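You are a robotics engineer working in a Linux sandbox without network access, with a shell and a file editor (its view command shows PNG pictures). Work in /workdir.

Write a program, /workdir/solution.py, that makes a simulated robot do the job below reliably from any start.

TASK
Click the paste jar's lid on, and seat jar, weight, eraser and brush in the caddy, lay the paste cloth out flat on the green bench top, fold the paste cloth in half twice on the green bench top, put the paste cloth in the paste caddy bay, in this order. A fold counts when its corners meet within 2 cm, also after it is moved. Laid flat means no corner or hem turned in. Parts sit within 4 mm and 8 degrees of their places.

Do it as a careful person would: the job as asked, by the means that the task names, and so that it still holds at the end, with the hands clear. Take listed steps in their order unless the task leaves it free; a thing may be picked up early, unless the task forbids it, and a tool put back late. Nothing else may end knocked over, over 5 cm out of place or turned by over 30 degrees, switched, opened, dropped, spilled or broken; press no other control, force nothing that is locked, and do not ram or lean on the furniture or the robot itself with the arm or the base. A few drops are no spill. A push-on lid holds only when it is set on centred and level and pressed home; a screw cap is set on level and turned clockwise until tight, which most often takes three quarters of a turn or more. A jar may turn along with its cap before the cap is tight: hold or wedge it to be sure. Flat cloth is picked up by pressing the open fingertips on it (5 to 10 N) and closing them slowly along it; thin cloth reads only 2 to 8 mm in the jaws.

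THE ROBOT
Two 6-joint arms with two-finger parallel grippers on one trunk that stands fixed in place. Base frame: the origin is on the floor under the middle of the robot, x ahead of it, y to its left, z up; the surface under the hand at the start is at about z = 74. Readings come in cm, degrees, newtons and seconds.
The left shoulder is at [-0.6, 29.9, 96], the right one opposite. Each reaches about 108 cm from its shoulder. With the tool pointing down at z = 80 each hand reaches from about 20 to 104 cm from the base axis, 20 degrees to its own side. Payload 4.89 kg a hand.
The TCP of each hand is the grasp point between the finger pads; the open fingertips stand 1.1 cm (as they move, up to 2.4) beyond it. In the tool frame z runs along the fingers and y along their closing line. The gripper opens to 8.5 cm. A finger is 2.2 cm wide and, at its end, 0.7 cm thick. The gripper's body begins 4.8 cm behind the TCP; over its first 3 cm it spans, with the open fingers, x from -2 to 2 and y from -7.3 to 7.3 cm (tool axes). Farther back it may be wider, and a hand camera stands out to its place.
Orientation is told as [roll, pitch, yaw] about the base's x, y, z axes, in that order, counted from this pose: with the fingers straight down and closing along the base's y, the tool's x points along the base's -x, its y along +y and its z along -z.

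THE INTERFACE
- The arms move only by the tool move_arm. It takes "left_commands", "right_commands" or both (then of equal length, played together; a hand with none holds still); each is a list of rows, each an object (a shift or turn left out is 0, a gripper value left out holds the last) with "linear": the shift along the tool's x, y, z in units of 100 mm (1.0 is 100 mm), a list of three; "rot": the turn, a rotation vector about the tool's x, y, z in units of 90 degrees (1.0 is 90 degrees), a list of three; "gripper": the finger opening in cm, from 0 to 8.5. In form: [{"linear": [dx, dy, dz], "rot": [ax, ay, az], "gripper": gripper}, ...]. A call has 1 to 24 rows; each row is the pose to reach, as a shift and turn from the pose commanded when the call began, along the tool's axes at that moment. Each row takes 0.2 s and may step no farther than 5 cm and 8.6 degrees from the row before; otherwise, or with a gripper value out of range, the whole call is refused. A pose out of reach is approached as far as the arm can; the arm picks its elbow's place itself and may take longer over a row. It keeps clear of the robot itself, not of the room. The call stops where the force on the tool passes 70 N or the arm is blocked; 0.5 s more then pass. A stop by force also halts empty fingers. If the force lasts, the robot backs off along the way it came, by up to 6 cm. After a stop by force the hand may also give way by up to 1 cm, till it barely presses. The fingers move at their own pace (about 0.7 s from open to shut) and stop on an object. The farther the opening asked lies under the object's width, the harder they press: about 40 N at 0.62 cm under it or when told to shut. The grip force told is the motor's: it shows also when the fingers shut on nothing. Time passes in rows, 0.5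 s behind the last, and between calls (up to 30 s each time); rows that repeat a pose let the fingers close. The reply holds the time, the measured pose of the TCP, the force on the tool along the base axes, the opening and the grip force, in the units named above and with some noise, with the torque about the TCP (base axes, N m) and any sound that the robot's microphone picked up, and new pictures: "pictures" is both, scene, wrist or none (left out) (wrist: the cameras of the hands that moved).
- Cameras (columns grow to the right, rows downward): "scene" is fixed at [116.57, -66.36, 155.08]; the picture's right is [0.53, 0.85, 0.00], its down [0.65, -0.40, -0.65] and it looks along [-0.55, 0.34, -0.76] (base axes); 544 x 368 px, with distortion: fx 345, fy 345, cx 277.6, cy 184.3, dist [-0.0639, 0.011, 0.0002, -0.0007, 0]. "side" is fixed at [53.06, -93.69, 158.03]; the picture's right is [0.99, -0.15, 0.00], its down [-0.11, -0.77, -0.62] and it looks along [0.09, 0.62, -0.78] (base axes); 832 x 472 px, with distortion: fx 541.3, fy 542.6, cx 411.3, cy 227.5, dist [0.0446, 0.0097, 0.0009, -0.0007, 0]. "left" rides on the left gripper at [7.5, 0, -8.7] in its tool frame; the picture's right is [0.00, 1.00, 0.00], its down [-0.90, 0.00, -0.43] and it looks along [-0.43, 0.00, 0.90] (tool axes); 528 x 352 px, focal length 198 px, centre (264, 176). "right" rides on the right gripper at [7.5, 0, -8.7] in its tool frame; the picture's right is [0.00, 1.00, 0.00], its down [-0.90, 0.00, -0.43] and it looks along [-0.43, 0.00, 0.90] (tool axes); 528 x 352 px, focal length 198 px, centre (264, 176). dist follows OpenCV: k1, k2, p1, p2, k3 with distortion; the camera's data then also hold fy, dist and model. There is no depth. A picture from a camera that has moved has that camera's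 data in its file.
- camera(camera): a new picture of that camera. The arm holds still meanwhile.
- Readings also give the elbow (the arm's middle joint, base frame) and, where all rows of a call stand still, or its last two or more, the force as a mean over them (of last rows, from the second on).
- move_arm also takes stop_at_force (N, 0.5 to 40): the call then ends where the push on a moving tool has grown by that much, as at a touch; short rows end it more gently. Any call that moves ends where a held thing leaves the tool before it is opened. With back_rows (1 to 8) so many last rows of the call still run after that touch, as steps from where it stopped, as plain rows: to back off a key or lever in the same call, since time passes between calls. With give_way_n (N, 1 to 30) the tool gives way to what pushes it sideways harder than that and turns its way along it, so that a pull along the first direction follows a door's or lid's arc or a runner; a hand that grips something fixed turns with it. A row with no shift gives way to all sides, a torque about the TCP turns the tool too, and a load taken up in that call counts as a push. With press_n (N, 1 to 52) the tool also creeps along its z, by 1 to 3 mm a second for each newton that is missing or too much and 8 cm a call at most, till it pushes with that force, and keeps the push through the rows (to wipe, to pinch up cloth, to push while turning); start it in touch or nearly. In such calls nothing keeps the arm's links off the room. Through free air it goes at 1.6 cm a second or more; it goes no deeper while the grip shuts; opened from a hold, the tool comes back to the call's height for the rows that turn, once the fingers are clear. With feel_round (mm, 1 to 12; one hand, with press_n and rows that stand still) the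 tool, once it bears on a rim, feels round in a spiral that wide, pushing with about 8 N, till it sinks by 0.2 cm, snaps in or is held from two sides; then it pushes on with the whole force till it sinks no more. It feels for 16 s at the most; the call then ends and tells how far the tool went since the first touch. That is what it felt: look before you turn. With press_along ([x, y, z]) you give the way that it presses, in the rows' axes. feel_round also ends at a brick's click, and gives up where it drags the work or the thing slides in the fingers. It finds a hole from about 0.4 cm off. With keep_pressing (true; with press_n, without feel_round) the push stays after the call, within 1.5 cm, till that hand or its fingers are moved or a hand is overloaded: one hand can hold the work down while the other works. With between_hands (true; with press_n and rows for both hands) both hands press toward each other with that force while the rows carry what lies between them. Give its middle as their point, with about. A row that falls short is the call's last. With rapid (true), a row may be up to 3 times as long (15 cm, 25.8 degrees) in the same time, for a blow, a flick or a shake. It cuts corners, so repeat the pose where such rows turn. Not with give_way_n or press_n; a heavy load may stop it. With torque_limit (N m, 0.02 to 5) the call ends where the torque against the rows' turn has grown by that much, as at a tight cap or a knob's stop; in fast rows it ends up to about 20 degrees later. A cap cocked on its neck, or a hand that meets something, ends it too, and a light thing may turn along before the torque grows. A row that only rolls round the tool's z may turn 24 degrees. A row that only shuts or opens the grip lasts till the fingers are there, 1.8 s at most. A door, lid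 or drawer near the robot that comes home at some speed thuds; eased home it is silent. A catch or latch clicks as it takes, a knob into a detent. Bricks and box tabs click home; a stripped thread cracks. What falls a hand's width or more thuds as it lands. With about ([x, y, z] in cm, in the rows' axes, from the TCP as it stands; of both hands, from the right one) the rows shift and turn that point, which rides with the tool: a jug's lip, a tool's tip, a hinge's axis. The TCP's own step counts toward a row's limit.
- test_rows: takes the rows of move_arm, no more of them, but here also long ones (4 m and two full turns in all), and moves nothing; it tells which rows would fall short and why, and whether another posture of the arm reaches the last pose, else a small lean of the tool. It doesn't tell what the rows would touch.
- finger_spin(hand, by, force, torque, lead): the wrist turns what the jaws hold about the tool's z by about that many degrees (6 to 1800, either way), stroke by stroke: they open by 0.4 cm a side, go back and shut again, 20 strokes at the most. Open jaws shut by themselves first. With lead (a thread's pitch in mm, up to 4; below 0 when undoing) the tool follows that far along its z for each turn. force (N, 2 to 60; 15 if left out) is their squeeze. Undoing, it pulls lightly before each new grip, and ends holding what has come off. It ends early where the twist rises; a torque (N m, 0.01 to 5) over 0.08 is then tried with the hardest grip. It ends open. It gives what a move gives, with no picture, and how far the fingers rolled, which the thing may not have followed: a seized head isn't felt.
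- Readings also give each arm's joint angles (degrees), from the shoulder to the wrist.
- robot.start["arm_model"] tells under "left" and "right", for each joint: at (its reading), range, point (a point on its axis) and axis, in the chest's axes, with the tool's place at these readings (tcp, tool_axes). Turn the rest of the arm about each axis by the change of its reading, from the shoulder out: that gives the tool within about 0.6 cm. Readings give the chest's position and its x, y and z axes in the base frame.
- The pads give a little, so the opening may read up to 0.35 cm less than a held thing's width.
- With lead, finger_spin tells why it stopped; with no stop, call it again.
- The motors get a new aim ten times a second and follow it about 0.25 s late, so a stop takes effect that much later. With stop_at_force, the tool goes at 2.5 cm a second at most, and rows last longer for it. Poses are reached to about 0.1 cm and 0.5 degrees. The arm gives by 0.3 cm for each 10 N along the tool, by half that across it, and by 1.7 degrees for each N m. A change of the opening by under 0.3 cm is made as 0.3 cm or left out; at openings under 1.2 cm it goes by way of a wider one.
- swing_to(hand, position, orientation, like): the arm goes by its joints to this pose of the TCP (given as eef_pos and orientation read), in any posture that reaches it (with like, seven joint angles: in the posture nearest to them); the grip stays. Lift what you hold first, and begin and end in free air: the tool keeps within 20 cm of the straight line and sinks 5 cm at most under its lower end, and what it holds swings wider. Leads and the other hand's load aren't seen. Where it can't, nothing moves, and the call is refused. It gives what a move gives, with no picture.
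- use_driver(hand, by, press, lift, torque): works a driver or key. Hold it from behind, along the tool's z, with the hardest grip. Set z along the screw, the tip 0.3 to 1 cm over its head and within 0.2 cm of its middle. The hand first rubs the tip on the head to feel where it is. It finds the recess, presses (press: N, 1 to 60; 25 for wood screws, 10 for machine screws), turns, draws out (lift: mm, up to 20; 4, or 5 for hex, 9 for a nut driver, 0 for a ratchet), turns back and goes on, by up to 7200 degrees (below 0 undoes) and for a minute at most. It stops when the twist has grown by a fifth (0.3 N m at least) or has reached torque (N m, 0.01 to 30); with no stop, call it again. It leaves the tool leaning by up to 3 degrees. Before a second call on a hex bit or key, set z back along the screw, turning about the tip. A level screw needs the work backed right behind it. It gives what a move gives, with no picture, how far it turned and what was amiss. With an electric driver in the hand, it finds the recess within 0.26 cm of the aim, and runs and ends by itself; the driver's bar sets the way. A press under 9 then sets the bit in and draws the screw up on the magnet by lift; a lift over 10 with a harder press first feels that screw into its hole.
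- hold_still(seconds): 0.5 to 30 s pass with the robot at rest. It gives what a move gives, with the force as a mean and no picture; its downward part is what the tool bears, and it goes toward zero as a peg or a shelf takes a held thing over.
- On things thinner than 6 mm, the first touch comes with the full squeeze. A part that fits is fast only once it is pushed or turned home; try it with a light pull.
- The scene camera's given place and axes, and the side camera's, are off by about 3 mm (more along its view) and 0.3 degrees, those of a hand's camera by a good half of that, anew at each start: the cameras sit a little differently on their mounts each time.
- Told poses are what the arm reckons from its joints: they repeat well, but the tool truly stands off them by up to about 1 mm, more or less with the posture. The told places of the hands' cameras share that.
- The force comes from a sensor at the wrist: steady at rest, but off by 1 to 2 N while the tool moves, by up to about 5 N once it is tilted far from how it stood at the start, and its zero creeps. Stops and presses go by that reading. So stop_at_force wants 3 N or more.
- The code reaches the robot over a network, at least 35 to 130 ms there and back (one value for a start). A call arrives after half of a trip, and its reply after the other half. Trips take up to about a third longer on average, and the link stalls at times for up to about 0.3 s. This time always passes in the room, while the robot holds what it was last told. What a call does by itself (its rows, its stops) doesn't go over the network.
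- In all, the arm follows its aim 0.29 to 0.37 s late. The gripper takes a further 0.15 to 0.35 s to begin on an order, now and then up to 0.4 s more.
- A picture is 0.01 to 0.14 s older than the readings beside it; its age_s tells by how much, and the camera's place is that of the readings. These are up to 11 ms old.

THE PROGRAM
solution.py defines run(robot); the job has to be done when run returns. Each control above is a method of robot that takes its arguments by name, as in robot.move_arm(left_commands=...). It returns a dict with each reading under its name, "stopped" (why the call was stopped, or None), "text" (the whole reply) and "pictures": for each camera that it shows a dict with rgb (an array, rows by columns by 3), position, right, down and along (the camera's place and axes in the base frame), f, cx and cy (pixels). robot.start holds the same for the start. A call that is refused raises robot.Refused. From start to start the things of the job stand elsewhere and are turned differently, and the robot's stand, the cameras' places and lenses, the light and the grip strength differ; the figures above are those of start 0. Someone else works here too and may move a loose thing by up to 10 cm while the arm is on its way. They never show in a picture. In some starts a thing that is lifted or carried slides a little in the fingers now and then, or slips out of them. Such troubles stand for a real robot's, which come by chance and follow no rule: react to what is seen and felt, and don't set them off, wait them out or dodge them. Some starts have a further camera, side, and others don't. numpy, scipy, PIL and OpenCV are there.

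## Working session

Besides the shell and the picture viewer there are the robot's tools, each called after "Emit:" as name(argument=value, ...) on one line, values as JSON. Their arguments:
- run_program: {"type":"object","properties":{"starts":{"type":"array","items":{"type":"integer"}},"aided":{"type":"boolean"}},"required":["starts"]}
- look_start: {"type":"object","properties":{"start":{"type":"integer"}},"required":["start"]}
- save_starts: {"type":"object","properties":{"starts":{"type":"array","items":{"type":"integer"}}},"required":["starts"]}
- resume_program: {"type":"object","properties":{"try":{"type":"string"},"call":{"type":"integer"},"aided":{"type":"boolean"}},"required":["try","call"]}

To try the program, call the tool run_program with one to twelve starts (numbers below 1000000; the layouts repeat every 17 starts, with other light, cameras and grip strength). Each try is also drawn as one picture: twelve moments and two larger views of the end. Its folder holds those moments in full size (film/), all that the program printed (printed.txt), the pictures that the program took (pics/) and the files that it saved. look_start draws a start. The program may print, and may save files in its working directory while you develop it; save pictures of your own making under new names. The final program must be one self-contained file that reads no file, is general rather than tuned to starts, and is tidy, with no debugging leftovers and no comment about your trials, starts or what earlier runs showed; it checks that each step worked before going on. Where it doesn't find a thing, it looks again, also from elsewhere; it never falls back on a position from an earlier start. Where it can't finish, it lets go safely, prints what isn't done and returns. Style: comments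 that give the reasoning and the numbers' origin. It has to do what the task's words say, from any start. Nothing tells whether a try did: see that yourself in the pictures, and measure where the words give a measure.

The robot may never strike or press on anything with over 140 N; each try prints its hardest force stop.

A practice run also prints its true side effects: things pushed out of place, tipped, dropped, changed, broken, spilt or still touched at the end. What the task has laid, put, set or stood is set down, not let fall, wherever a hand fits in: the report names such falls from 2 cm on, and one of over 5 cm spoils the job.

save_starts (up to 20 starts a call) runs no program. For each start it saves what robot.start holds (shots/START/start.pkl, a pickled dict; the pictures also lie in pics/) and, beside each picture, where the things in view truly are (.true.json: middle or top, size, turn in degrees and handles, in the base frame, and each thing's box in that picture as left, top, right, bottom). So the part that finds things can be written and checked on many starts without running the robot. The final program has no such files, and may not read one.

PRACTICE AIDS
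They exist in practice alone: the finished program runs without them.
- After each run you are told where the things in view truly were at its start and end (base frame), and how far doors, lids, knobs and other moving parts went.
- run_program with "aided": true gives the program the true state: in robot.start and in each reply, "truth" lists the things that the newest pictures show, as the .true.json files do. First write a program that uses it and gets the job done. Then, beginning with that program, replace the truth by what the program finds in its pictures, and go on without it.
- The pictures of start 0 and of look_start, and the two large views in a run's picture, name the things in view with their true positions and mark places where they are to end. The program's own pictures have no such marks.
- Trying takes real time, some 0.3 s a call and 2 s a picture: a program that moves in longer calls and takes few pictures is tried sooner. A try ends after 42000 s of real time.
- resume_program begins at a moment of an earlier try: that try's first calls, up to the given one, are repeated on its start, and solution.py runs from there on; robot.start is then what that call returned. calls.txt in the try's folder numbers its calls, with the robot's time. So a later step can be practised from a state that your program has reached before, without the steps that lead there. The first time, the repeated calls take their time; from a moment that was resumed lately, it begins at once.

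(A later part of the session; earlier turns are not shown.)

Emit:
run_program(starts=[468,480,481,482,483,484,485,486,487,488,489,490], aided=true)

```text
start 468: the program ran to its end; ended at 895 s after 636 calls; force stops 0; side effects: none; picture: runs/040_start468/film.png
truly, at the start (base frame, cm): paste jar middle [76.3, -28.4, 76.4], turned -100.0 degrees; brass weight middle [72.1, -13.9, 76.1], turned -80.0 degrees; eraser middle [61.6, -41.5, 75.4], turned -149.0 degrees; paste brush middle [68.0, -26.6, 74.6], turned -38.0 degrees; jar lid middle [50.8, -42.9, 74.6], turned -5.0 degrees; paste cloth middle [69.2, -62.0, 76.1], its own corners [[69.8, -54.3, 74.5], [58.3, -63.8, 74.5], [63.3, -65.2, 78.3], [76.5, -64.0, 74.1]], 35% lying open; green bench top top [62.9, -75.7, 74.0], turned -135.0 degrees; paste caddy bay top [92.0, -35.3, 74.8], turned -135.0 degrees; letter k block middle [54.8, -72.1, 76.0], turned -135.0 degrees; drip tray middle [66.2, -58.6, 74.9], turned -139.0 degrees; letter m block middle [51.4, -75.4, 76.0], turned -135.0 degrees
truly, at the end (base frame, cm): paste jar middle [87.0, -49.9, 77.2], turned -90.0 degrees; brass weight middle [77.2, -40.0, 76.9], turned -96.0 degrees; eraser middle [82.0, -44.9, 76.2], turned -135.0 degrees; paste brush middle [78.6, -48.8, 76.8], turned -135.0 degrees; jar lid middle [87.0, -49.9, 79.5], turned 31.0 degrees; paste cloth middle [50.2, -42.8, 73.5], its own corners [[67.6, -44.0, 74.1], [53.4, -27.0, 69.9], [36.1, -45.0, 68.0], [48.5, -60.4, 74.1]], 85% lying open; green bench top top [62.9, -75.7, 74.0], turned -135.0 degrees; paste caddy bay top [92.0, -35.3, 74.8], turned -135.0 degrees; type spacer middle [48.0, -78.8, 75.8], turned -135.0 degrees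; letter m block middle [51.4, -75.4, 76.0], turned -135.0 degrees; letter e block middle [51.4, -82.2, 76.0], turned -135.0 degrees; letter k block middle [54.8, -72.1, 76.0], turned -135.0 degrees; type chase middle [38.3, -91.1, 75.5], turned -135.0 degrees; letter r block middle [54.8, -78.8, 76.0], turned -135.0 degrees; type board middle [54.8, -78.8, 74.6], turned -135.0 degrees; letter o block middle [58.2, -75.4, 76.0], turned -135.0 degrees
truly, parts that move: second right window handle turns from 0 (shut) to 90 (open) degrees: 0 at the start, 0 to 0 on the way, 0 at the end
Stopped: the cloth does not slide as it should. Not done: lay the cloth out, fold it twice and put it in the bay.

start 480: the program ran to its end; ended at 577 s after 416 calls; force stops 0; side effects: none; picture: runs/040_start480/film.png
truly, at the start (base frame, cm): paste jar middle [83.3, -10.4, 76.4], turned -155.0 degrees; brass weight middle [56.5, -38.2, 76.1], turned 136.0 degrees; eraser middle [66.4, -36.8, 75.4], turned 37.0 degrees; paste brush middle [72.5, -20.8, 74.6], turned -45.0 degrees; jar lid middle [72.3, -29.7, 74.6], turned 164.0 degrees; paste cloth middle [73.1, -58.6, 75.9], its own corners [[73.3, -50.8, 74.5], [61.4, -59.7, 74.5], [67.0, -64.0, 76.9], [80.1, -61.7, 74.1]], 38% lying open; green bench top top [66.5, -72.1, 74.0], turned -135.0 degrees; paste caddy bay top [95.5, -31.7, 74.8], turned -135.0 degrees; letter m block middle [54.9, -71.9, 76.0], turned -135.0 degrees; letter k block middle [58.3, -68.5, 76.0], turned -135.0 degrees; type spacer middle [51.5, -75.3, 75.8], turned -135.0 degrees; second right window handle middle [96.4, 6.6, 117.7], turned to 0.0 degrees (shut 0.0, open 90.0); letter r block middle [58.3, -75.3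, 76.0], turned -135.0 degrees; letter o block middle [61.7, -71.9, 76.0], turned -135.0 degrees; letter e block middle [54.9, -78.7, 76.0], turned -135.0 degrees; type board middle [58.3, -75.3, 74.6], turned -135.0 degrees
truly, at the end (base frame, cm): paste jar middle [90.4, -46.4, 77.2], turned -173.0 degrees; brass weight middle [80.7, -36.5, 76.9], turned 157.0 degrees; eraser middle [85.4, -41.4, 76.2], turned 45.0 degrees; paste brush middle [82.1, -45.3, 76.8], turned -136.0 degrees; jar lid middle [90.4, -46.4, 79.5], turned -176.0 degrees; paste cloth middle [94.7, -32.2, 75.8], its own corners [[95.4, -24.3, 75.3], [95.3, -23.6, 75.1], [95.2, -23.7, 74.9], [95.2, -24.4, 75.4]], 23% lying open; green bench top top [66.5, -72.1, 74.0], turned -135.0 degrees; paste caddy bay top [95.5, -31.7, 74.8], turned -135.0 degrees; type spacer middle [51.5, -75.3, 75.8], turned -135.0 degrees; letter m block middle [54.9, -71.9, 76.0], turned -135.0 degrees; letter e block middle [54.9, -78.7, 76.0], turned -135.0 degrees; type chase middle [41.8, -87.6, 75.5], turned -135.0 degrees; letter k block middle [58.3, -68.5, 76.0], turned -135.0 degrees; letter r block middle [58.3, -75.3, 76.0], turned -135.0 degrees; type board middle [58.3, -75.3, 74.6], turned -135.0 degrees; letter o block middle [61.7, -71.9, 76.0], turned -135.0 degrees
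truly, parts that move: second right window handle turns from 0 (shut) to 90 (open) degrees: 0 at the start, 0 to 0 on the way, 0 at the end

start 481: the program ran to its end; ended at 524 s after 312 calls; force stops 0; side effects: none; picture: runs/040_start481/film.png
truly, at the start (base frame, cm): paste jar middle [82.8, -20.5, 76.4], turned -27.0 degrees; brass weight middle [46.5, -51.9, 76.1], turned -118.0 degrees; eraser middle [73.4, -31.2, 75.4], turned 64.0 degrees; paste brush middle [53.0, -44.8, 74.6], turned -109.0 degrees; jar lid middle [64.7, -33.3, 74.6], turned 21.0 degrees; paste cloth middle [65.6, -65.4, 76.1], its own corners [[66.6, -57.0, 74.5], [54.5, -67.4, 74.5], [59.8, -71.1, 76.5], [73.8, -68.3, 75.8]], 35% lying open; green bench top top [59.4, -79.2, 74.0], turned -135.0 degrees; paste caddy bay top [88.5, -38.8, 74.8], turned -135.0 degrees; letter k block middle [51.3, -75.6, 76.0], turned -135.0 degrees; letter m block middle [47.9, -79.0, 76.0], turned -135.0 degrees; second right window handle middle [89.4, -0.5, 117.7], turned to 0.0 degrees (shut 0.0, open 90.0); type spacer middle [44.5, -82.4, 75.8], turned -135.0 degrees; letter o block middle [54.7, -79.0, 76.0], turned -135.0 degrees; drip tray middle [64.8, -63.5, 74.9], turned -139.0 degrees; letter r block middle [51.3, -82.4, 76.0], turned -135.0 degrees; type board middle [51.3, -82.4, 74.6], turned -135.0 degrees
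truly, at the end (base frame, cm): paste jar middle [83.5, -53.5, 77.2], turned -36.0 degrees; brass weight middle [73.5, -43.6, 76.9], turned -89.0 degrees; eraser middle [78.4, -48.5, 76.2], turned 45.0 degrees; paste brush middle [74.9, -52.3, 76.8], turned -135.0 degrees; jar lid middle [83.5, -53.5, 79.5], turned 27.0 degrees; paste cloth middle [87.4, -38.4, 75.4], its own corners [[88.6, -30.1, 75.1], [88.8, -29.8, 74.9], [88.9, -30.5, 75.4], [89.7, -30.7, 75.3]], 27% lying open; green bench top top [59.4, -79.2, 74.0], turned -135.0 degrees; paste caddy bay top [88.5, -38.8, 74.8], turned -135.0 degrees; type spacer middle [44.5, -82.4, 75.8], turned -135.0 degrees; letter m block middle [47.9, -79.0, 76.0], turned -135.0 degrees; letter e block middle [47.9, -85.8, 76.0], turned -135.0 degrees; letter k block middle [51.3, -75.6, 76.0], turned -135.0 degrees; type chase middle [34.7, -94.7, 75.5], turned -135.0 degrees; letter r block middle [51.3, -82.4, 76.0], turned -135.0 degrees; type board middle [51.3, -82.4, 74.6], turned -135.0 degrees; letter o block middle [54.7, -79.0, 76.0], turned -135.0 degrees
truly, parts that move: second right window handle turns from 0 (shut) to 90 (open) degrees: 0 at the start, 0 to 0 on the way, 0 at the end

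start 482: the program ran to its end; ended at 750 s after 538 calls; force stops 0; side effects: none; picture: runs/040_start482/film.png
truly, at the start (base frame, cm): paste jar middle [85.8, -12.2, 76.4], turned 177.0 degrees; brass weight middle [74.4, -18.5, 76.1], turned 173.0 degrees; eraser middle [61.8, -41.0, 75.4], turned 98.0 degrees; paste brush middle [54.9, -33.0, 74.6], turned -37.0 degrees; jar lid middle [68.5, -36.3, 74.6], turned -97.0 degrees; paste cloth middle [69.3, -56.2, 75.6], its own corners [[66.2, -52.3, 74.5], [55.8, -53.2, 74.1], [73.3, -69.3, 74.5], [82.7, -55.5, 74.6]], 49% lying open; green bench top top [66.5, -72.1, 74.0], turned -135.0 degrees; paste caddy bay top [95.5, -31.7, 74.8], turned -135.0 degrees; letter m block middle [54.9, -71.9, 76.0], turned -135.0 degrees; type spacer middle [51.5, -75.3, 75.8], turned -135.0 degrees; letter k block middle [58.3, -68.5, 76.0], turned -135.0 degrees; letter r block middle [58.3, -75.3, 76.0], turned -135.0 degrees; letter e block middle [54.9, -78.7, 76.0], turned -135.0 degrees; letter o block middle [61.7, -71.9, 76.0], turned -135.0 degrees; type board middle [58.3, -75.3, 74.6], turned -135.0 degrees; letter t block middle [58.3, -82.1, 76.0], turned -135.0 degrees
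truly, at the end (base frame, cm): paste jar middle [90.5, -46.3, 77.2], turned 159.0 degrees; brass weight middle [80.7, -36.4, 76.9], turned 162.0 degrees; eraser middle [85.6, -41.3, 76.2], turned 45.0 degrees; paste brush middle [82.2, -45.2, 76.8], turned -135.0 degrees; jar lid middle [90.5, -46.3, 79.5], turned -96.0 degrees; paste cloth middle [95.0, -32.0, 75.4], its own corners [[95.8, -23.7, 75.4], [95.0, -23.3, 74.9], [95.6, -23.2, 75.1], [96.4, -23.9, 75.2]], 26% lying open; green bench top top [66.5, -72.1, 74.0], turned -135.0 degrees; paste caddy bay top [95.5, -31.8, 74.8], turned -135.0 degrees; type spacer middle [51.5, -75.3, 75.8], turned -135.0 degrees; letter m block middle [54.9, -71.9, 76.0], turned -135.0 degrees; letter e block middle [54.9, -78.7, 76.0], turned -135.0 degrees; type chase middle [41.8, -87.6, 75.5], turned -135.0 degrees; letter k block middle [58.3, -68.5, 76.0], turned -135.0 degrees; letter r block middle [58.3, -75.3, 76.0], turned -135.0 degrees; type board middle [58.3, -75.3, 74.6], turned -135.0 degrees; letter o block middle [61.7, -71.9, 76.0], turned -135.0 degrees
truly, parts that move: second right window handle turns from 0 (shut) to 90 (open) degrees: 0 at the start, 0 to 0 on the way, 0 at the end

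start 483: the program ran to its end; ended at 591 s after 402 calls; force stops 0; side effects: none; picture: runs/040_start483/film.png
truly, at the start (base frame, cm): paste jar middle [85.5, -9.5, 76.4], turned -24.0 degrees; brass weight middle [73.1, -29.3, 76.1], turned -139.0 degrees; eraser middle [59.8, -43.3, 75.4], turned -147.0 degrees; paste brush middle [64.1, -25.0, 74.6], turned -32.0 degrees; jar lid middle [68.6, -38.6, 74.6], turned -93.0 degrees; paste cloth middle [73.7, -52.9, 75.7], its own corners [[69.2, -49.0, 75.4], [63.6, -46.4, 77.8], [74.8, -67.5, 74.5], [84.7, -55.4, 74.5]], 47% lying open; green bench top top [70.0, -68.6, 74.0], turned -135.0 degrees; paste caddy bay top [99.1, -28.2, 74.8], turned -135.0 degrees; letter k block middle [61.9, -65.0, 76.0], turned -135.0 degrees; letter m block middle [58.5, -68.4, 76.0], turned -135.0 degrees
truly, at the end (base frame, cm): paste jar middle [94.1, -42.9, 77.2], turned -53.0 degrees; brass weight middle [84.1, -33.0, 76.9], turned -126.0 degrees; eraser middle [89.0, -37.8, 76.2], turned -135.0 degrees; paste brush middle [85.7, -41.7, 76.8], turned -135.0 degrees; jar lid middle [94.1, -42.9, 79.5], turned -55.0 degrees; paste cloth middle [98.8, -27.9, 75.8], its own corners [[100.2, -20.2, 75.2], [100.5, -20.2, 75.1], [99.4, -19.6, 75.0], [99.0, -19.8, 74.9]], 24% lying open; green bench top top [70.0, -68.6, 74.0], turned -135.0 degrees; paste caddy bay top [99.1, -28.2, 74.8], turned -135.0 degrees; type spacer middle [55.1, -71.8, 75.8], turned -135.0 degrees; letter m block middle [58.5, -68.4, 76.0], turned -135.0 degrees; type chase middle [45.3, -84.1, 75.5], turned -135.0 degrees; letter e block middle [58.5, -75.2, 76.0], turned -135.0 degrees; letter k block middle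 [61.9, -65.0, 76.0], turned -135.0 degrees; letter r block middle [61.9, -71.8, 76.0], turned -135.0 degrees; type board middle [61.9, -71.8, 74.6], turned -135.0 degrees; letter o block middle [65.3, -68.4, 76.0], turned -135.0 degrees
truly, parts that move: second right window handle turns from 0 (shut) to 90 (open) degrees: 0 at the start, 0 to 0 on the way, 0 at the end

start 484: the program ran to its end; ended at 568 s after 379 calls; force stops 0; side effects: none; picture: runs/040_start484/film.png
truly, at the start (base frame, cm): paste jar middle [87.0, -18.0, 76.4], turned -37.0 degrees; brass weight middle [75.4, -17.1, 76.1], turned 174.0 degrees; eraser middle [59.2, -37.0, 75.4], turned -107.0 degrees; paste brush middle [63.8, -23.7, 74.6], turned 113.0 degrees; jar lid middle [71.7, -29.1, 74.6], turned 7.0 degrees; paste cloth middle [73.4, -58.8, 75.9], its own corners [[73.5, -50.9, 74.5], [61.7, -60.0, 74.5], [67.9, -64.5, 76.8], [80.7, -62.1, 74.5]], 39% lying open; green bench top top [66.5, -72.1, 74.0], turned -135.0 degrees; paste caddy bay top [95.5, -31.7, 74.8], turned -135.0 degrees; letter k block middle [58.3, -68.5, 76.0], turned -135.0 degrees; letter m block middle [54.9, -71.9, 76.0], turned -135.0 degrees; drip tray middle [70.9, -56.0, 74.9], turned -130.0 degrees; type spacer middle [51.5, -75.3, 75.8], turned -135.0 degrees; letter o block middle [61.7, -71.9, 76.0], turned -135.0 degrees; letter r block middle [58.3, -75.3, 76.0], turned -135.0 degrees; type board middle [58.3, -75.3, 74.6], turned -135.0 degrees; letter e block middle [54.9, -78.7, 76.0], turned -135.0 degrees
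truly, at the end (base frame, cm): paste jar middle [90.5, -46.4, 77.2], turned 11.0 degrees; brass weight middle [80.6, -36.3, 76.9], turned 164.0 degrees; eraser middle [85.4, -41.3, 76.2], turned -135.0 degrees; paste brush middle [82.1, -45.3, 76.8], turned -135.0 degrees; jar lid middle [90.5, -46.4, 79.5], turned 72.0 degrees; paste cloth middle [94.9, -31.9, 75.4], its own corners [[95.2, -23.2, 75.1], [95.5, -22.9, 74.9], [95.4, -24.0, 75.3], [95.8, -23.9, 75.2]], 27% lying open; green bench top top [66.5, -72.1, 74.0], turned -135.0 degrees; paste caddy bay top [95.5, -31.7, 74.8], turned -135.0 degrees; type spacer middle [51.5, -75.3, 75.8], turned -135.0 degrees; letter m block middle [54.9, -71.9, 76.0], turned -135.0 degrees; letter e block middle [54.9, -78.7, 76.0], turned -135.0 degrees; letter k block middle [58.3, -68.5, 76.0], turned -135.0 degrees; type chase middle [41.8, -87.6, 75.5], turned -135.0 degrees; letter r block middle [58.3, -75.3, 76.0], turned -135.0 degrees; type board middle [58.3, -75.3, 74.6], turned -135.0 degrees; letter o block middle [61.7, -71.9, 76.0], turned -135.0 degrees
truly, parts that move: second right window handle turns from 0 (shut) to 90 (open) degrees: 0 at the start, 0 to 0 on the way, 0 at the end

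start 485: the program ran to its end; ended at 783 s after 488 calls; force stops 0; side effects: none; picture: runs/040_start485/film.png
truly, at the start (base frame, cm): paste jar middle [76.3, -28.4, 76.4], turned -100.0 degrees; brass weight middle [72.1, -13.9, 76.1], turned -80.0 degrees; eraser middle [61.6, -41.5, 75.4], turned -149.0 degrees; paste brush middle [68.0, -26.6, 74.6], turned -38.0 degrees; jar lid middle [50.8, -42.9, 74.6], turned -5.0 degrees; paste cloth middle [69.2, -62.0, 76.1], its own corners [[69.8, -54.3, 74.5], [58.3, -63.8, 74.5], [63.3, -65.2, 78.3], [76.5, -64.0, 74.1]], 35% lying open; green bench top top [62.9, -75.7, 74.0], turned -135.0 degrees; paste caddy bay top [92.0, -35.3, 74.8], turned -135.0 degrees; letter k block middle [54.8, -72.1, 76.0], turned -135.0 degrees; letter m block middle [51.4, -75.4, 76.0], turned -135.0 degrees; letter o block middle [58.2, -75.4, 76.0], turned -135.0 degrees; type spacer middle [48.0, -78.8, 75.8], turned -135.0 degrees; letter r block middle [54.8, -78.8, 76.0], turned -135.0 degrees; drip tray middle [66.2, -58.6, 74.9], turned -139.0 degrees; type board middle [54.8, -78.8, 74.6], turned -135.0 degrees; letter e block middle [51.4, -82.2, 76.0], turned -135.0 degrees
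truly, at the end (base frame, cm): paste jar middle [87.0, -50.0, 77.2], turned -90.0 degrees; brass weight middle [77.1, -40.1, 76.9], turned -94.0 degrees; eraser middle [81.8, -44.9, 76.2], turned -135.0 degrees; paste brush middle [78.6, -48.9, 76.8], turned -135.0 degrees; jar lid middle [87.0, -50.0, 79.5], turned 31.0 degrees; paste cloth middle [90.9, -35.6, 75.5], its own corners [[92.6, -27.3, 75.3], [91.7, -27.2, 74.9], [92.5, -27.4, 74.9], [93.4, -27.6, 75.2]], 26% lying open; green bench top top [62.9, -75.7, 74.0], turned -135.0 degrees; paste caddy bay top [92.0, -35.3, 74.8], turned -135.0 degrees; type spacer middle [48.0, -78.8, 75.8], turned -135.0 degrees; letter m block middle [51.4, -75.4, 76.0], turned -135.0 degrees; letter k block middle [54.8, -72.1, 76.0], turned -135.0 degrees; letter e block middle [51.4, -82.2, 76.0], turned -135.0 degrees; type chase middle [38.3, -91.1, 75.5], turned -135.0 degrees; letter r block middle [54.8, -78.8, 76.0], turned -135.0 degrees; type board middle [54.8, -78.8, 74.6], turned -135.0 degrees; letter o block middle [58.2, -75.4, 76.0], turned -135.0 degrees
truly, parts that move: second right window handle turns from 0 (shut) to 90 (open) degrees: 0 at the start, 0 to 0 on the way, 0 at the end

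start 486: the program ran to its end; ended at 680 s after 387 calls; force stops 0; side effects: none; picture: runs/040_start486/film.png
truly, at the start (base frame, cm): paste jar middle [66.9, 55.5, 76.4], turned 16.0 degrees; brass weight middle [72.8, 30.0, 76.1], turned -96.0 degrees; eraser middle [63.0, 14.9, 75.4], turned -52.0 degrees; paste brush middle [62.8, 39.8, 74.6], turned -15.0 degrees; jar lid middle [70.3, 42.3, 74.6], turned -100.0 degrees; paste cloth middle [92.5, 15.0, 76.0], its own corners [[86.8, 21.4, 74.5], [85.4, 6.1, 74.5], [92.4, 7.1, 76.4], [100.4, 20.2, 74.1]], 37% lying open; green bench top top [98.0, 1.0, 74.0], turned -90.0 degrees; paste caddy bay top [90.0, 50.1, 74.8], turned -90.0 degrees; second right window handle middle [63.5, 77.9, 117.7], turned to 0.0 degrees (shut 0.0, open 90.0); letter k block middle [89.7, -2.2, 76.0], turned -90.0 degrees; letter m block middle [89.7, -7.0, 76.0], turned -90.0 degrees; type spacer middle [89.7, -11.8, 75.8], turned -90.0 degrees; drip tray middle [87.5, 14.6, 74.9], turned -86.0 degrees
truly, at the end (base frame, cm): paste jar middle [96.8, 36.2, 77.2], turned -17.0 degrees; brass weight middle [82.8, 36.2, 76.9], turned -100.0 degrees; eraser middle [89.6, 36.1, 76.2], turned -90.0 degrees; paste brush middle [90.1, 31.0, 76.8], turned -91.0 degrees; jar lid middle [96.8, 36.2, 79.5], turned -136.0 degrees; paste cloth middle [89.2, 49.4, 75.5], its own corners [[84.2, 56.0, 75.3], [83.4, 56.0, 74.9], [83.6, 56.2, 75.0], [84.7, 56.3, 75.2]], 26% lying open; green bench top top [98.0, 1.0, 74.0], turned -90.0 degrees; paste caddy bay top [90.0, 50.1, 74.8], turned -90.0 degrees
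truly, parts that move: second right window handle turns from 0 (shut) to 90 (open) degrees: 0 at the start, 0 to 0 on the way, 0 at the end

start 487: the program ran to its end; ended at 515 s after 320 calls; force stops 0; side effects: none; picture: runs/040_start487/film.png
truly, at the start (base frame, cm): paste jar middle [78.1, 46.5, 76.4], turned 8.0 degrees; brass weight middle [77.4, 13.6, 76.1], turned -84.0 degrees; eraser middle [78.0, 54.3, 75.4], turned 62.0 degrees; paste brush middle [72.6, 29.0, 74.6], turned 178.0 degrees; jar lid middle [79.2, 28.6, 74.6], turned -168.0 degrees; paste cloth middle [97.9, 9.7, 75.9], its own corners [[92.8, 16.7, 74.5], [91.2, 1.0, 74.5], [97.6, 1.7, 77.3], [104.6, 14.0, 74.1]], 37% lying open; green bench top top [103.0, -4.0, 74.0], turned -90.0 degrees; paste caddy bay top [95.0, 45.1, 74.8], turned -90.0 degrees; second right window handle middle [68.6, 72.8, 117.7], turned to 0.0 degrees (shut 0.0, open 90.0)
truly, at the end (base frame, cm): paste jar middle [101.8, 31.1, 77.2], turned -43.0 degrees; brass weight middle [87.8, 31.1, 76.9], turned -77.0 degrees; eraser middle [94.7, 31.1, 76.2], turned 90.0 degrees; paste brush middle [95.0, 26.0, 76.8], turned -90.0 degrees; jar lid middle [101.8, 31.1, 79.5], turned 144.0 degrees; paste cloth middle [95.1, 45.0, 75.6], its own corners [[89.3, 50.6, 75.1], [88.9, 50.7, 74.9], [89.2, 50.2, 75.4], [89.7, 50.6, 75.3]], 25% lying open; green bench top top [103.0, -4.0, 74.0], turned -90.0 degrees; paste caddy bay top [95.0, 45.1, 74.8], turned -90.0 degrees
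truly, parts that move: second right window handle turns from 0 (shut) to 90 (open) degrees: 0 at the start, 0 to 0 on the way, 0 at the end

start 488: the program ran to its end; ended at 529 s after 362 calls; force stops 0; side effects: none; picture: runs/040_start488/film.png
truly, at the start (base frame, cm): paste jar middle [51.1, -40.9, 76.4], turned -26.0 degrees; brass weight middle [60.2, -32.2, 76.1], turned 35.0 degrees; eraser middle [62.9, -41.2, 75.4], turned 179.0 degrees; paste brush middle [78.3, -19.6, 74.6], turned -8.0 degrees; jar lid middle [72.9, -31.5, 74.6], turned 154.0 degrees; paste cloth middle [65.8, -65.5, 75.9], its own corners [[66.1, -57.5, 74.5], [54.5, -67.2, 74.5], [59.7, -70.9, 76.0], [72.8, -68.0, 75.5]], 38% lying open; green bench top top [59.4, -79.2, 74.0], turned -135.0 degrees; paste caddy bay top [88.5, -38.8, 74.8], turned -135.0 degrees; second right window handle middle [89.4, -0.5, 117.7], turned to 0.0 degrees (shut 0.0, open 90.0); drip tray middle [62.6, -63.9, 74.9], turned -133.0 degrees; letter k block middle [51.3, -75.6, 76.0], turned -135.0 degrees; letter m block middle [47.9, -79.0, 76.0], turned -135.0 degrees; letter o block middle [54.7, -79.0, 76.0], turned -135.0 degrees; type spacer middle [44.5, -82.4, 75.8], turned -135.0 degrees; letter r block middle [51.3, -82.4, 76.0], turned -135.0 degrees; type board middle [51.3, -82.4, 74.6], turned -135.0 degrees
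truly, at the end (base frame, cm): paste jar middle [83.4, -53.4, 77.2], turned -19.0 degrees; brass weight middle [73.4, -43.5, 76.9], turned 33.0 degrees; eraser middle [78.4, -48.4, 76.2], turned -135.0 degrees; paste brush middle [75.0, -52.2, 76.8], turned -135.0 degrees; jar lid middle [83.4, -53.4, 79.5], turned 178.0 degrees; paste cloth middle [88.0, -38.9, 75.6], its own corners [[88.8, -30.7, 75.2], [88.7, -30.8, 75.4], [87.9, -30.2, 74.9], [88.5, -30.4, 75.0]], 25% lying open; green bench top top [59.4, -79.2, 74.0], turned -135.0 degrees; paste caddy bay top [88.5, -38.8, 74.8], turned -135.0 degrees; type spacer middle [44.5, -82.4, 75.8], turned -135.0 degrees; letter m block middle [47.9, -79.0, 76.0], turned -135.0 degrees; letter e block middle [47.9, -85.8, 76.0], turned -135.0 degrees; letter k block middle [51.3, -75.6, 76.0], turned -135.0 degrees; type chase middle [34.7, -94.7, 75.5], turned -135.0 degrees; letter r block middle [51.3, -82.4, 76.0], turned -135.0 degrees; type board middle [51.3, -82.4, 74.6], turned -135.0 degrees; letter o block middle [54.7, -79.0, 76.0], turned -135.0 degrees
truly, parts that move: second right window handle turns from 0 (shut) to 90 (open) degrees: 0 at the start, 0 to 0 on the way, 0 at the end

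start 489: the program ran to its end; ended at 1256 s after 829 calls; force stops 0; side effects: none; picture: runs/040_start489/film.png
truly, at the start (base frame, cm): paste jar middle [80.0, -23.2, 76.4], turned 95.0 degrees; brass weight middle [85.5, -15.2, 76.1], turned 151.0 degrees; eraser middle [62.9, -43.8, 75.4], turned 127.0 degrees; paste brush middle [63.9, -27.1, 74.6], turned -82.0 degrees; jar lid middle [53.7, -48.5, 74.6], turned 41.0 degrees; paste cloth middle [73.3, -58.7, 75.9], its own corners [[73.5, -51.1, 74.5], [61.7, -60.0, 74.5], [67.6, -64.3, 76.8], [81.4, -61.6, 74.5]], 39% lying open; green bench top top [66.5, -72.1, 74.0], turned -135.0 degrees; paste caddy bay top [95.5, -31.7, 74.8], turned -135.0 degrees; letter k block middle [58.3, -68.5, 76.0], turned -135.0 degrees; letter m block middle [54.9, -71.9, 76.0], turned -135.0 degrees; letter o block middle [61.7, -71.9, 76.0], turned -135.0 degrees; type spacer middle [51.5, -75.3, 75.8], turned -135.0 degrees; letter r block middle [58.3, -75.3, 76.0], turned -135.0 degrees; type board middle [58.3, -75.3, 74.6], turned -135.0 degrees; letter e block middle [54.9, -78.7, 76.0], turned -135.0 degrees; drip tray middle [71.3, -55.8, 74.9], turned -131.0 degrees
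truly, at the end (base frame, cm): paste jar middle [90.5, -46.4, 77.2], turned 92.0 degrees; brass weight middle [80.7, -36.4, 76.9], turned 140.0 degrees; eraser middle [85.5, -41.4, 76.2], turned -136.0 degrees; paste brush middle [82.2, -45.3, 76.8], turned -135.0 degrees; jar lid middle [90.5, -46.4, 79.5], turned 83.0 degrees; paste cloth middle [95.3, -32.0, 75.8], its own corners [[94.4, -23.5, 75.2], [94.4, -24.2, 75.4], [96.3, -24.3, 75.5], [96.0, -24.1, 75.6]], 25% lying open; green bench top top [66.5, -72.1, 74.0], turned -135.0 degrees; paste caddy bay top [95.5, -31.7, 74.8], turned -135.0 degrees; type spacer middle [51.5, -75.3, 75.8], turned -135.0 degrees; letter m block middle [54.9, -71.9, 76.0], turned -135.0 degrees; letter e block middle [54.9, -78.7, 76.0], turned -135.0 degrees; type chase middle [41.8, -87.6, 75.5], turned -135.0 degrees; letter k block middle [58.3, -68.5, 76.0], turned -135.0 degrees; letter r block middle [58.3, -75.3, 76.0], turned -135.0 degrees; type board middle [58.3, -75.3, 74.6], turned -135.0 degrees; letter o block middle [61.7, -71.9, 76.0], turned -135.0 degrees
truly, parts that move: second right window handle turns from 0 (shut) to 90 (open) degrees: 0 at the start, 0 to 0 on the way, 0 at the end

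start 490: the program ran to its end; ended at 522 s after 353 calls; force stops 0; side effects: none; picture: runs/040_start490/film.png
truly, at the start (base frame, cm): paste jar middle [58.2, -46.9, 76.4], turned -7.0 degrees; brass weight middle [62.4, -30.0, 76.1], turned 18.0 degrees; eraser middle [66.0, -37.4, 75.4], turned -73.0 degrees; paste brush middle [81.1, -20.5, 74.6], turned 120.0 degrees; jar lid middle [71.3, -19.4, 74.6], turned 39.0 degrees; paste cloth middle [64.8, -65.1, 76.0], its own corners [[61.7, -59.6, 74.5], [53.5, -66.4, 74.5], [59.9, -73.1, 74.5], [73.9, -66.6, 74.5]], 39% lying open; green bench top top [59.4, -79.2, 74.0], turned -135.0 degrees; paste caddy bay top [88.5, -38.8, 74.8], turned -135.0 degrees; letter k block middle [51.3, -75.6, 76.0], turned -135.0 degrees; letter m block middle [47.9, -79.0, 76.0], turned -135.0 degrees; type spacer middle [44.5, -82.4, 75.8], turned -135.0 degrees; letter o block middle [54.7, -79.0, 76.0], turned -135.0 degrees; second right window handle middle [89.4, -0.5, 117.7], turned to 0.0 degrees (shut 0.0, open 90.0); drip tray middle [64.0, -65.6, 74.9], turned -134.0 degrees; letter r block middle [51.3, -82.4, 76.0], turned -135.0 degrees
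truly, at the end (base frame, cm): paste jar middle [83.4, -53.4, 77.2], turned 0.0 degrees; brass weight middle [73.6, -43.6, 76.9], turned 16.0 degrees; eraser middle [78.3, -48.4, 76.2], turned -135.0 degrees; paste brush middle [75.1, -52.4, 76.8], turned -135.0 degrees; jar lid middle [83.4, -53.4, 79.5], turned 46.0 degrees; paste cloth middle [87.2, -38.6, 75.4], its own corners [[88.5, -30.1, 75.1], [88.6, -30.0, 74.9], [88.7, -30.6, 75.8], [89.4, -30.7, 75.3]], 27% lying open; green bench top top [59.4, -79.2, 74.0], turned -135.0 degrees; paste caddy bay top [88.5, -38.8, 74.8], turned -135.0 degrees; type spacer middle [44.5, -82.4, 75.8], turned -135.0 degrees; letter m block middle [47.9, -79.0, 76.0], turned -135.0 degrees; letter k block middle [51.3, -75.6, 76.0], turned -135.0 degrees; letter e block middle [47.9, -85.8, 76.0], turned -135.0 degrees; type chase middle [34.7, -94.7, 75.5], turned -135.0 degrees; letter r block middle [51.3, -82.4, 76.0], turned -135.0 degrees; type board middle [51.3, -82.4, 74.6], turned -135.0 degrees; letter o block middle [54.7, -79.0, 76.0], turned -135.0 degrees
truly, parts that move: second right window handle turns from 0 (shut) to 90 (open) degrees: 0 at the start, 0 to 0 on the way, 0 at the end
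```

```bash
cd /workdir; grep -E "TROUBLE|LAID|^out|FOLD|OVER|BAY|ABORT" runs/040_start468/log.txt | cut -c1-190 | head -60
```

```text
LAID area 0.37 lack 9.1 side 13.3 idle 0 | [[39.1 -28.7 0.5] [37.6 -43.6 0.5] [42.5 -41.3 4.4] [50.9 -31.0 0.1]] 0.36 5.1
LAID area 1.08 lack 6.5 side 26.4 idle 0 | [[10.1 -21.1 0.5] [22.7 -37.1 0.5] [12.8 -51.1 0.3] [-3.2 -33.1 -2.4]] 0.85 3.1
out False [[14.4, -17.3], [0.5, -34.1]] | [[3.2 -35.7 0.7] [18.0 -22.6 0.5] [29.5 -34.9 0.5] [7.5 -45.0 0.1]] 0.7 3.1
out False [[-1.3, -27.4], [-0.9, -43.0]] | [[-1.8 -40.6 -2.4] [9.1 -23.8 0.4] [24.9 -26.8 0.3] [14.0 -49.6 0.1]] 0.81 2.9
TROUBLE Trouble('the cloth does not slide as it should')
LAID area 0.86 lack 5.6 side 25.2 idle 1 | [[-1.8 -40.6 -2.4] [9.1 -23.8 0.4] [24.9 -26.8 0.3] [14.0 -49.6 0.1]] 0.81 2.9
out False [[-1.7, -38.6], [15.9, -48.5]] | [[-3.0 -25.8 -0.4] [17.0 -31.0 0.4] [16.0 -48.0 0.3] [-2.3 -34.9 -5.3]] 0.68 3.0
out False [[-0.5, -30.9], [2.1, -45.6]] | [[10.5 -16.9 2.5] [16.6 -36.7 0.4] [1.9 -45.2 0.3] [1.2 -19.9 0.1]] 0.69 3.1
TROUBLE Trouble('the cloth does not slide as it should')
LAID area 0.79 lack 4.1 side 25.6 idle 2 | [[10.5 -16.9 2.5] [16.6 -36.7 0.4] [1.9 -45.2 0.3] [1.2 -19.9 0.1]] 0.69 3.1
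out False [[0.2, -27.3], [0.8, -51.1]] | [[11.6 -20.0 2.5] [18.0 -39.4 0.4] [3.3 -48.2 0.3] [2.5 -22.8 0.1]] 0.69 3.0
out True [[0.3, -16.3], [-0.3, -44.5]] | [[15.5 -17.4 1.9] [16.4 -38.3 0.4] [0.0 -44.0 0.4] [0.5 -18.6 0.1]] 0.79 2.9
out False [[-1.1, -30.2], [3.0, -52.2]] | [[14.3 -20.5 2.1] [17.8 -41.0 0.4] [2.1 -48.3 0.3] [1.8 -22.8 0.1]] 0.76 2.9
out False [[0.1, -30.7], [0.8, -42.7]] | [[18.4 -18.8 0.3] [17.4 -39.4 0.4] [0.6 -42.1 0.4] [5.4 -17.2 0.1]] 0.78 2.9
TROUBLE Trouble('the cloth does not slide as it should')
LAID area 1.01 lack 3.0 side 26.4 idle 3 | [[18.4 -18.8 0.3] [17.4 -39.4 0.4] [0.6 -42.1 0.4] [5.4 -17.2 0.1]] 0.78 2.9
out True [[0.3, -24.7], [-0.9, -49.9]] | [[17.0 -21.3 0.5] [16.2 -41.9 0.4] [-0.7 -45.7 0.4] [3.2 -20.6 0.1]] 0.78 2.9
out False [[0.5, -16.5], [0.1, -43.9]] | [[18.7 -20.4 0.3] [16.6 -40.8 0.4] [0.2 -43.3 0.5] [4.6 -18.1 0.1]] 0.77 2.9
out False [[-0.2, -29.3], [2.1, -48.4]] | [[18.0 -22.8 0.6] [18.5 -43.6 0.4] [1.9 -47.9 0.3] [5.5 -22.6 0.1]] 0.77 2.9
out False [[0.0, -31.0], [1.2, -44.8]] | [[22.1 -22.2 0.6] [18.1 -42.9 0.4] [0.8 -43.9 0.4] [7.8 -19.3 0.1]] 0.79 2.9
TROUBLE Trouble('the cloth does not slide as it should')
LAID area 1.15 lack 2.5 side 21.0 idle 4 | [[22.1 -22.2 0.6] [18.1 -42.9 0.4] [0.8 -43.9 0.4] [7.8 -19.3 0.1]] 0.79 2.9
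out False [[8.8, -48.1], [11.2, -49.5]] | [[21.9 -42.3 1.0] [2.2 -34.6 0.4] [3.9 -17.5 0.4] [26.9 -28.7 0.1]] 0.79 2.9
TROUBLE Trouble('the cloth does not slide as it should')
LAID area 0.92 lack 5.2 side 18.2 idle 1 | [[21.9 -42.3 1.0] [2.2 -34.6 0.4] [3.9 -17.5 0.4] [26.9 -28.7 0.1]] 0.79 2.9
out False [[0.2, -23.9], [0.9, -44.7]] | [[26.2 -46.7 0.9] [5.7 -41.0 0.4] [4.6 -24.1 0.5] [29.1 -29.7 0.1]] 0.83 2.9
out False [[5.4, -24.4], [0.5, -43.9]] | [[26.8 -47.7 0.9] [6.3 -41.6 0.4] [5.4 -24.7 0.5] [29.8 -30.1 0.1]] 0.84 2.9
out True [[-1.8, -25.0], [-0.7, -45.6]] | [[24.8 -42.6 0.8] [3.5 -41.5 0.4] [-1.6 -25.1 0.3] [23.8 -24.8 0.1]] 0.84 2.9
out False [[1.7, -24.2], [-0.3, -40.2]] | [[27.0 -43.6 0.8] [5.8 -41.2 0.4] [1.4 -24.7 0.5] [26.6 -25.2 0.1]] 0.85 2.9
out False [[0.2, -21.0], [0.2, -42.4]] | [[28.5 -43.2 1.0] [7.3 -42.8 0.4] [1.3 -26.9 0.5] [26.6 -24.9 0.1]] 0.85 2.9
out True [[-1.3, -29.9], [2.0, -50.5]] | [[27.2 -43.8 0.8] [5.8 -45.8 0.4] [-0.8 -30.1 0.5] [24.5 -27.5 0.1]] 0.83 2.9
out False [[-1.0, -29.1], [2.2, -46.5]] | [[27.0 -43.6 0.7] [5.8 -41.6 0.4] [1.8 -24.9 0.5] [27.3 -26.4 0.1]] 0.84 2.9
TROUBLE Trouble('the cloth does not slide as it should')
LAID area 0.97 lack 4.4 side 20.8 idle 2 | [[27.0 -43.6 0.7] [5.8 -41.6 0.4] [1.8 -24.9 0.5] [27.3 -26.4 0.1]] 0.84 2.9
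out False [[0.1, -16.1], [0.0, -50.9]] | [[4.6 -44.7 0.8] [5.1 -19.7 0.7] [18.5 -17.2 0.4] [23.8 -42.1 0.1]] 0.78 2.9
out False [[0.4, -16.5], [0.1, -45.1]] | [[5.7 -45.5 1.0] [6.6 -20.8 0.7] [18.0 -17.6 0.5] [24.6 -42.1 0.1]] 0.75 2.7
out False [[0.6, -27.7], [-0.2, -44.1]] | [[7.3 -49.4 1.0] [7.7 -24.6 0.7] [17.0 -20.5 0.5] [26.2 -44.3 0.1]] 0.73 2.8
out False [[0.5, -16.4], [0.1, -36.4]] | [[9.1 -48.2 0.9] [8.2 -23.4 0.6] [19.6 -19.7 0.4] [26.3 -44.3 0.1]] 0.73 2.8
out False [[-0.2, -24.3], [1.9, -63.3]] | [[11.7 -56.1 0.9] [9.3 -31.6 0.7] [17.2 -26.3 0.5] [29.5 -48.2 0.1]] 0.72 2.8
out False [[0.1, -32.9], [0.1, -36.1]] | [[10.2 -48.1 0.8] [10.2 -23.2 0.7] [28.8 -22.5 0.5] [28.3 -48.0 0.1]] 0.86 1.4
TROUBLE Trouble('the cloth does not slide as it should')
LAID area 0.93 lack 2.5 side 25.6 idle 3 | [[10.2 -48.1 0.8] [10.2 -23.2 0.7] [28.8 -22.5 0.5] [28.3 -48.0 0.1]] 0.86 1.4
out True [[-1.7, -18.5], [-1.0, -48.1]] | [[2.2 -47.4 0.8] [1.8 -22.3 0.7] [20.8 -21.5 0.5] [20.8 -46.8 0.1]] 0.88 1.2
out False [[1.4, -23.2], [1.2, -49.4]] | [[4.4 -48.7 0.8] [4.8 -23.9 0.7] [22.6 -22.6 0.5] [23.7 -48.0 0.1]] 0.87 1.1
out True [[-1.9, -21.9], [-1.4, -48.1]] | [[1.7 -47.4 0.9] [1.5 -22.4 0.7] [20.5 -21.6 0.5] [20.5 -47.0 0.1]] 0.86 1.1
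LAID area 0.94 lack 5.0 side 26.3 idle 4 | [[22.5 -47.3 1.4] [24.7 -22.3 1.0] [5.3 -20.4 0.1] [3.6 -45.8 0.1]] 0.77 1.4
LAID area 1.20 lack 4.7 side 26.1 idle 4 | [[25.3 -49.1 1.3] [27.7 -24.1 0.9] [8.4 -22.0 0.1] [6.4 -47.3 0.1]] 0.77 1.3
out False [[1.9, -58.9], [7.8, -59.5]] | [[-3.3 -41.5 -3.5] [19.2 -48.5 0.9] [24.8 -30.7 0.1] [0.3 -23.5 0.1]] 0.74 1.3
TROUBLE Trouble('the cloth does not slide as it should')
LAID area 0.81 lack 6.1 side 21.1 idle 1 | [[-3.3 -41.5 -3.5] [19.2 -48.5 0.9] [24.8 -30.7 0.1] [0.3 -23.5 0.1]] 0.74 1.3
out False [[1.6, -19.5], [0.9, -45.4]] | [[1.6 -19.9 0.9] [1.0 -44.7 0.9] [20.2 -45.7 0.1] [20.6 -20.1 0.1]] 0.76 1.2
out True [[-0.1, -18.1], [-0.2, -47.7]] | [[-0.0 -22.0 -7.6] [0.3 -47.0 -7.7] [17.4 -47.6 0.1] [17.4 -22.0 0.1]] 0.74 0.5
out False [[-0.4, -18.2], [-0.4, -49.2]] | [[-0.2 -23.5 -5.9] [-0.2 -48.4 -6.4] [18.6 -49.5 0.1] [18.9 -23.8 0.1]] 0.78 0.7
out False [[-0.6, -24.4], [-0.7, -50.4]] | [[-0.5 -24.4 -4.1] [-0.5 -49.5 -4.6] [20.3 -50.6 0.1] [20.7 -24.9 0.1]] 0.84 0.6
out False [[-0.3, -22.2], [-0.2, -48.2]] | [[-1.3 -22.3 -2.4] [-0.7 -47.6 -3.0] [22.1 -48.3 0.1] [22.5 -22.8 0.1]] 0.92 0.7
out False [[-1.0, -21.9], [-1.6, -47.7]] | [[-1.1 -22.0 -0.3] [-1.6 -47.2 -0.9] [23.4 -48.3 0.1] [24.1 -22.6 0.1]] 1.0 0.8
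out False [[2.1, -16.1], [-1.1, -46.7]] | [[1.4 -21.8 0.1] [0.8 -47.0 0.1] [25.3 -48.4 0.1] [26.6 -22.8 0.1]] 0.99 1.4
TROUBLE Trouble('the cloth does not slide as it should')
LAID area 1.23 lack 0.8 side 25.7 idle 2 | [[1.4 -21.8 0.1] [0.8 -47.0 0.1] [25.3 -48.4 0.1] [26.6 -22.8 0.1]] 0.99 1.4
out False [[2.2, -51.2], [9.9, -55.4]] | [[25.4 -22.9 0.1] [-0.2 -21.9 0.1] [-2.5 -42.8 -1.5] [22.1 -48.3 0.1]] 0.93 1.6
```

```bash
cd /workdir && grep -E "TROUBLE|LAID|FOLD|OVER|BAY|ABORT|^half|^down" runs/040_start489/log.txt | cut -c1-175 | tail -42; for s in 480 481 482 483 484 485 486 487 488 490; do echo $s $(grep -E "TROUBLE" runs/040_start$s/log.txt | cut -c17-60 | tr '\n' ' ') $(grep -E "^FOLD2|^BAY" runs/040_start$s/log.txt | sed 's/.*| \([0-9.]*\).*/\1/' | tr '\n' ' '); done
```

```text
LAID area 0.42 lack 8.2 side 13.7 idle 0 | [[38.0 -28.8 0.5] [35.7 -43.6 0.5] [43.2 -42.3 2.9] [51.4 -30.4 0.4]] 0.4 5.1
LAID area 0.61 lack 14.6 side 26.8 idle 0 | [[12.3 -20.2 0.1] [23.7 -34.8 3.2] [6.1 -33.7 0.4] [-2.5 -40.3 0.7]] 0.57 3.2
LAID area 0.60 lack 10.4 side 26.4 idle 1 | [[5.7 -34.3 0.1] [26.8 -44.5 0.1] [19.2 -28.7 0.1] [26.4 -20.3 1.0]] 0.55 3.2
TROUBLE Trouble('the cloth does not slide as it should')
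LAID area 0.56 lack 13.7 side 20.9 idle 2 | [[12.1 -19.8 0.1] [0.8 -34.9 -6.2] [14.6 -34.7 0.1] [21.3 -43.5 0.1]] 0.55 2.4
LAID area 0.42 lack 12.3 side 21.2 idle 0 | [[22.2 -36.8 1.3] [4.9 -33.7 0.4] [-2.4 -42.7 -0.3] [5.9 -27.3 2.8]] 0.4 3.3
LAID area 0.91 lack 2.1 side 26.6 idle 1 | [[26.6 -29.0 0.1] [1.2 -27.0 0.1] [1.6 -45.9 0.1] [27.3 -45.1 0.2]] 0.84 1.6
TROUBLE Trouble('the cloth does not slide as it should')
LAID area 0.90 lack 2.3 side 25.0 idle 1 | [[5.4 -23.0 0.1] [0.9 -47.4 0.1] [24.0 -45.0 0.1] [21.1 -19.4 0.2]] 0.83 2.0
TROUBLE Trouble('the cloth does not slide as it should')
LAID area 0.91 lack 4.9 side 25.4 idle 2 | [[4.3 -22.8 0.1] [-1.2 -47.1 -0.5] [23.9 -43.0 0.1] [18.0 -18.1 0.2]] 0.86 2.0
TROUBLE Trouble('the cloth does not slide as it should')
LAID area 0.93 lack 3.9 side 25.0 idle 3 | [[4.6 -23.0 0.1] [0.4 -47.6 0.1] [25.3 -43.7 0.1] [20.1 -18.5 0.2]] 0.88 2.0
TROUBLE Trouble('the cloth does not slide as it should')
LAID area 0.93 lack 4.1 side 25.0 idle 4 | [[5.5 -23.2 0.1] [1.2 -47.7 0.1] [25.8 -43.8 0.1] [20.8 -18.6 0.2]] 0.87 2.0
LAID area 0.75 lack 5.7 side 21.3 idle 0 | [[7.6 -22.8 0.3] [21.8 -33.9 0.2] [8.6 -47.2 0.3] [-1.3 -35.0 -5.2]] 0.72 2.9
LAID area 0.85 lack 2.8 side 23.4 idle 1 | [[-2.2 -45.1 -4.8] [-1.7 -26.1 0.4] [20.1 -20.6 0.2] [20.1 -46.0 0.1]] 0.85 1.4
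LAID area 1.04 lack 3.4 side 25.8 idle 0 | [[1.7 -46.9 0.1] [7.2 -28.1 1.3] [27.8 -22.3 0.2] [27.5 -47.9 0.1]] 0.96 1.5
LAID area 1.06 lack 0.2 side 25.0 idle 1 | [[25.7 -21.3 0.1] [0.5 -21.2 0.1] [0.1 -46.7 0.1] [25.8 -46.7 0.2]] 1.0 0.7
LAID area 1.07 lack -0.1 side 25.0 idle 1 | [[27.8 -22.0 0.1] [2.5 -21.9 0.1] [2.1 -47.3 0.1] [27.7 -47.7 0.2]] 0.99 0.6
half [  3.4 -21.5] True [  3.2 -47.6] True | [[3.4 -21.8 0.1] [9.8 -22.4 5.6] [10.1 -47.7 5.1] [3.2 -47.4 0.1]] 0.57 5.8
down | [[3.4 -21.8 0.1] [4.4 -22.4 2.0] [4.4 -47.6 1.2] [3.1 -47.5 0.1]] 0.51 2.1
FOLD1 [13.1 26.2] | [[3.4 -21.8 0.1] [3.8 -22.3 0.3] [4.3 -47.8 0.2] [3.1 -47.5 0.1]] 0.51 1.5
OVER [[5.1, -18.1], [-1.9, -43.4]] | 25.9 [  1.9 -31.1] [[3.1 12.6 0.1] [3.3 12.0 0.3] [-2.8 -12.6 -0.0] [-3.6 -12.0 -0.6]] 0.52
FOLD2 [13.3 13.8] | 1.5 [  6.2 -17.5] [[-0.6 0.0 0.1] [-0.5 -0.6 0.3] [0.7 0.2 0.7] [0.3 0.4 0.8]] 0.26
OVER [[-1.9, -16.4], [1.9, -29.4]] | 1.7 [ -1.1 -17.1] [[-0.5 -0.5 -0.0] [-0.0 -0.7 0.2] [0.5 0.7 0.4] [0.0 0.5 0.6]] 0.26
BAY [array([12.7, 13.9]), array([ 0.2, -0.7])] | 2.1 [26.4  5.6] [[-1.0 -0.2 1.2] [-0.5 -0.7 1.4] [0.9 0.5 1.5] [0.6 0.5 1.6]] 0.25
480 1.1 0.9
481 1.2 1.3
482 0.6 1.6
483 'stopped in row 4 (right hand): the held thi 'stopped in row 1 (right hand): the held thi 'the eraser was missed') 1.2 1.6
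484 'stopped in row 2 (right hand): the held thi 1.5 1.2
485 'the lower half does not lie straight') 1.1 1.8
486 'the eraser did not go into its place') 0.6 1.4
487 0.6 0.9
488 1.0 1.1
490 0.7 1.1
```

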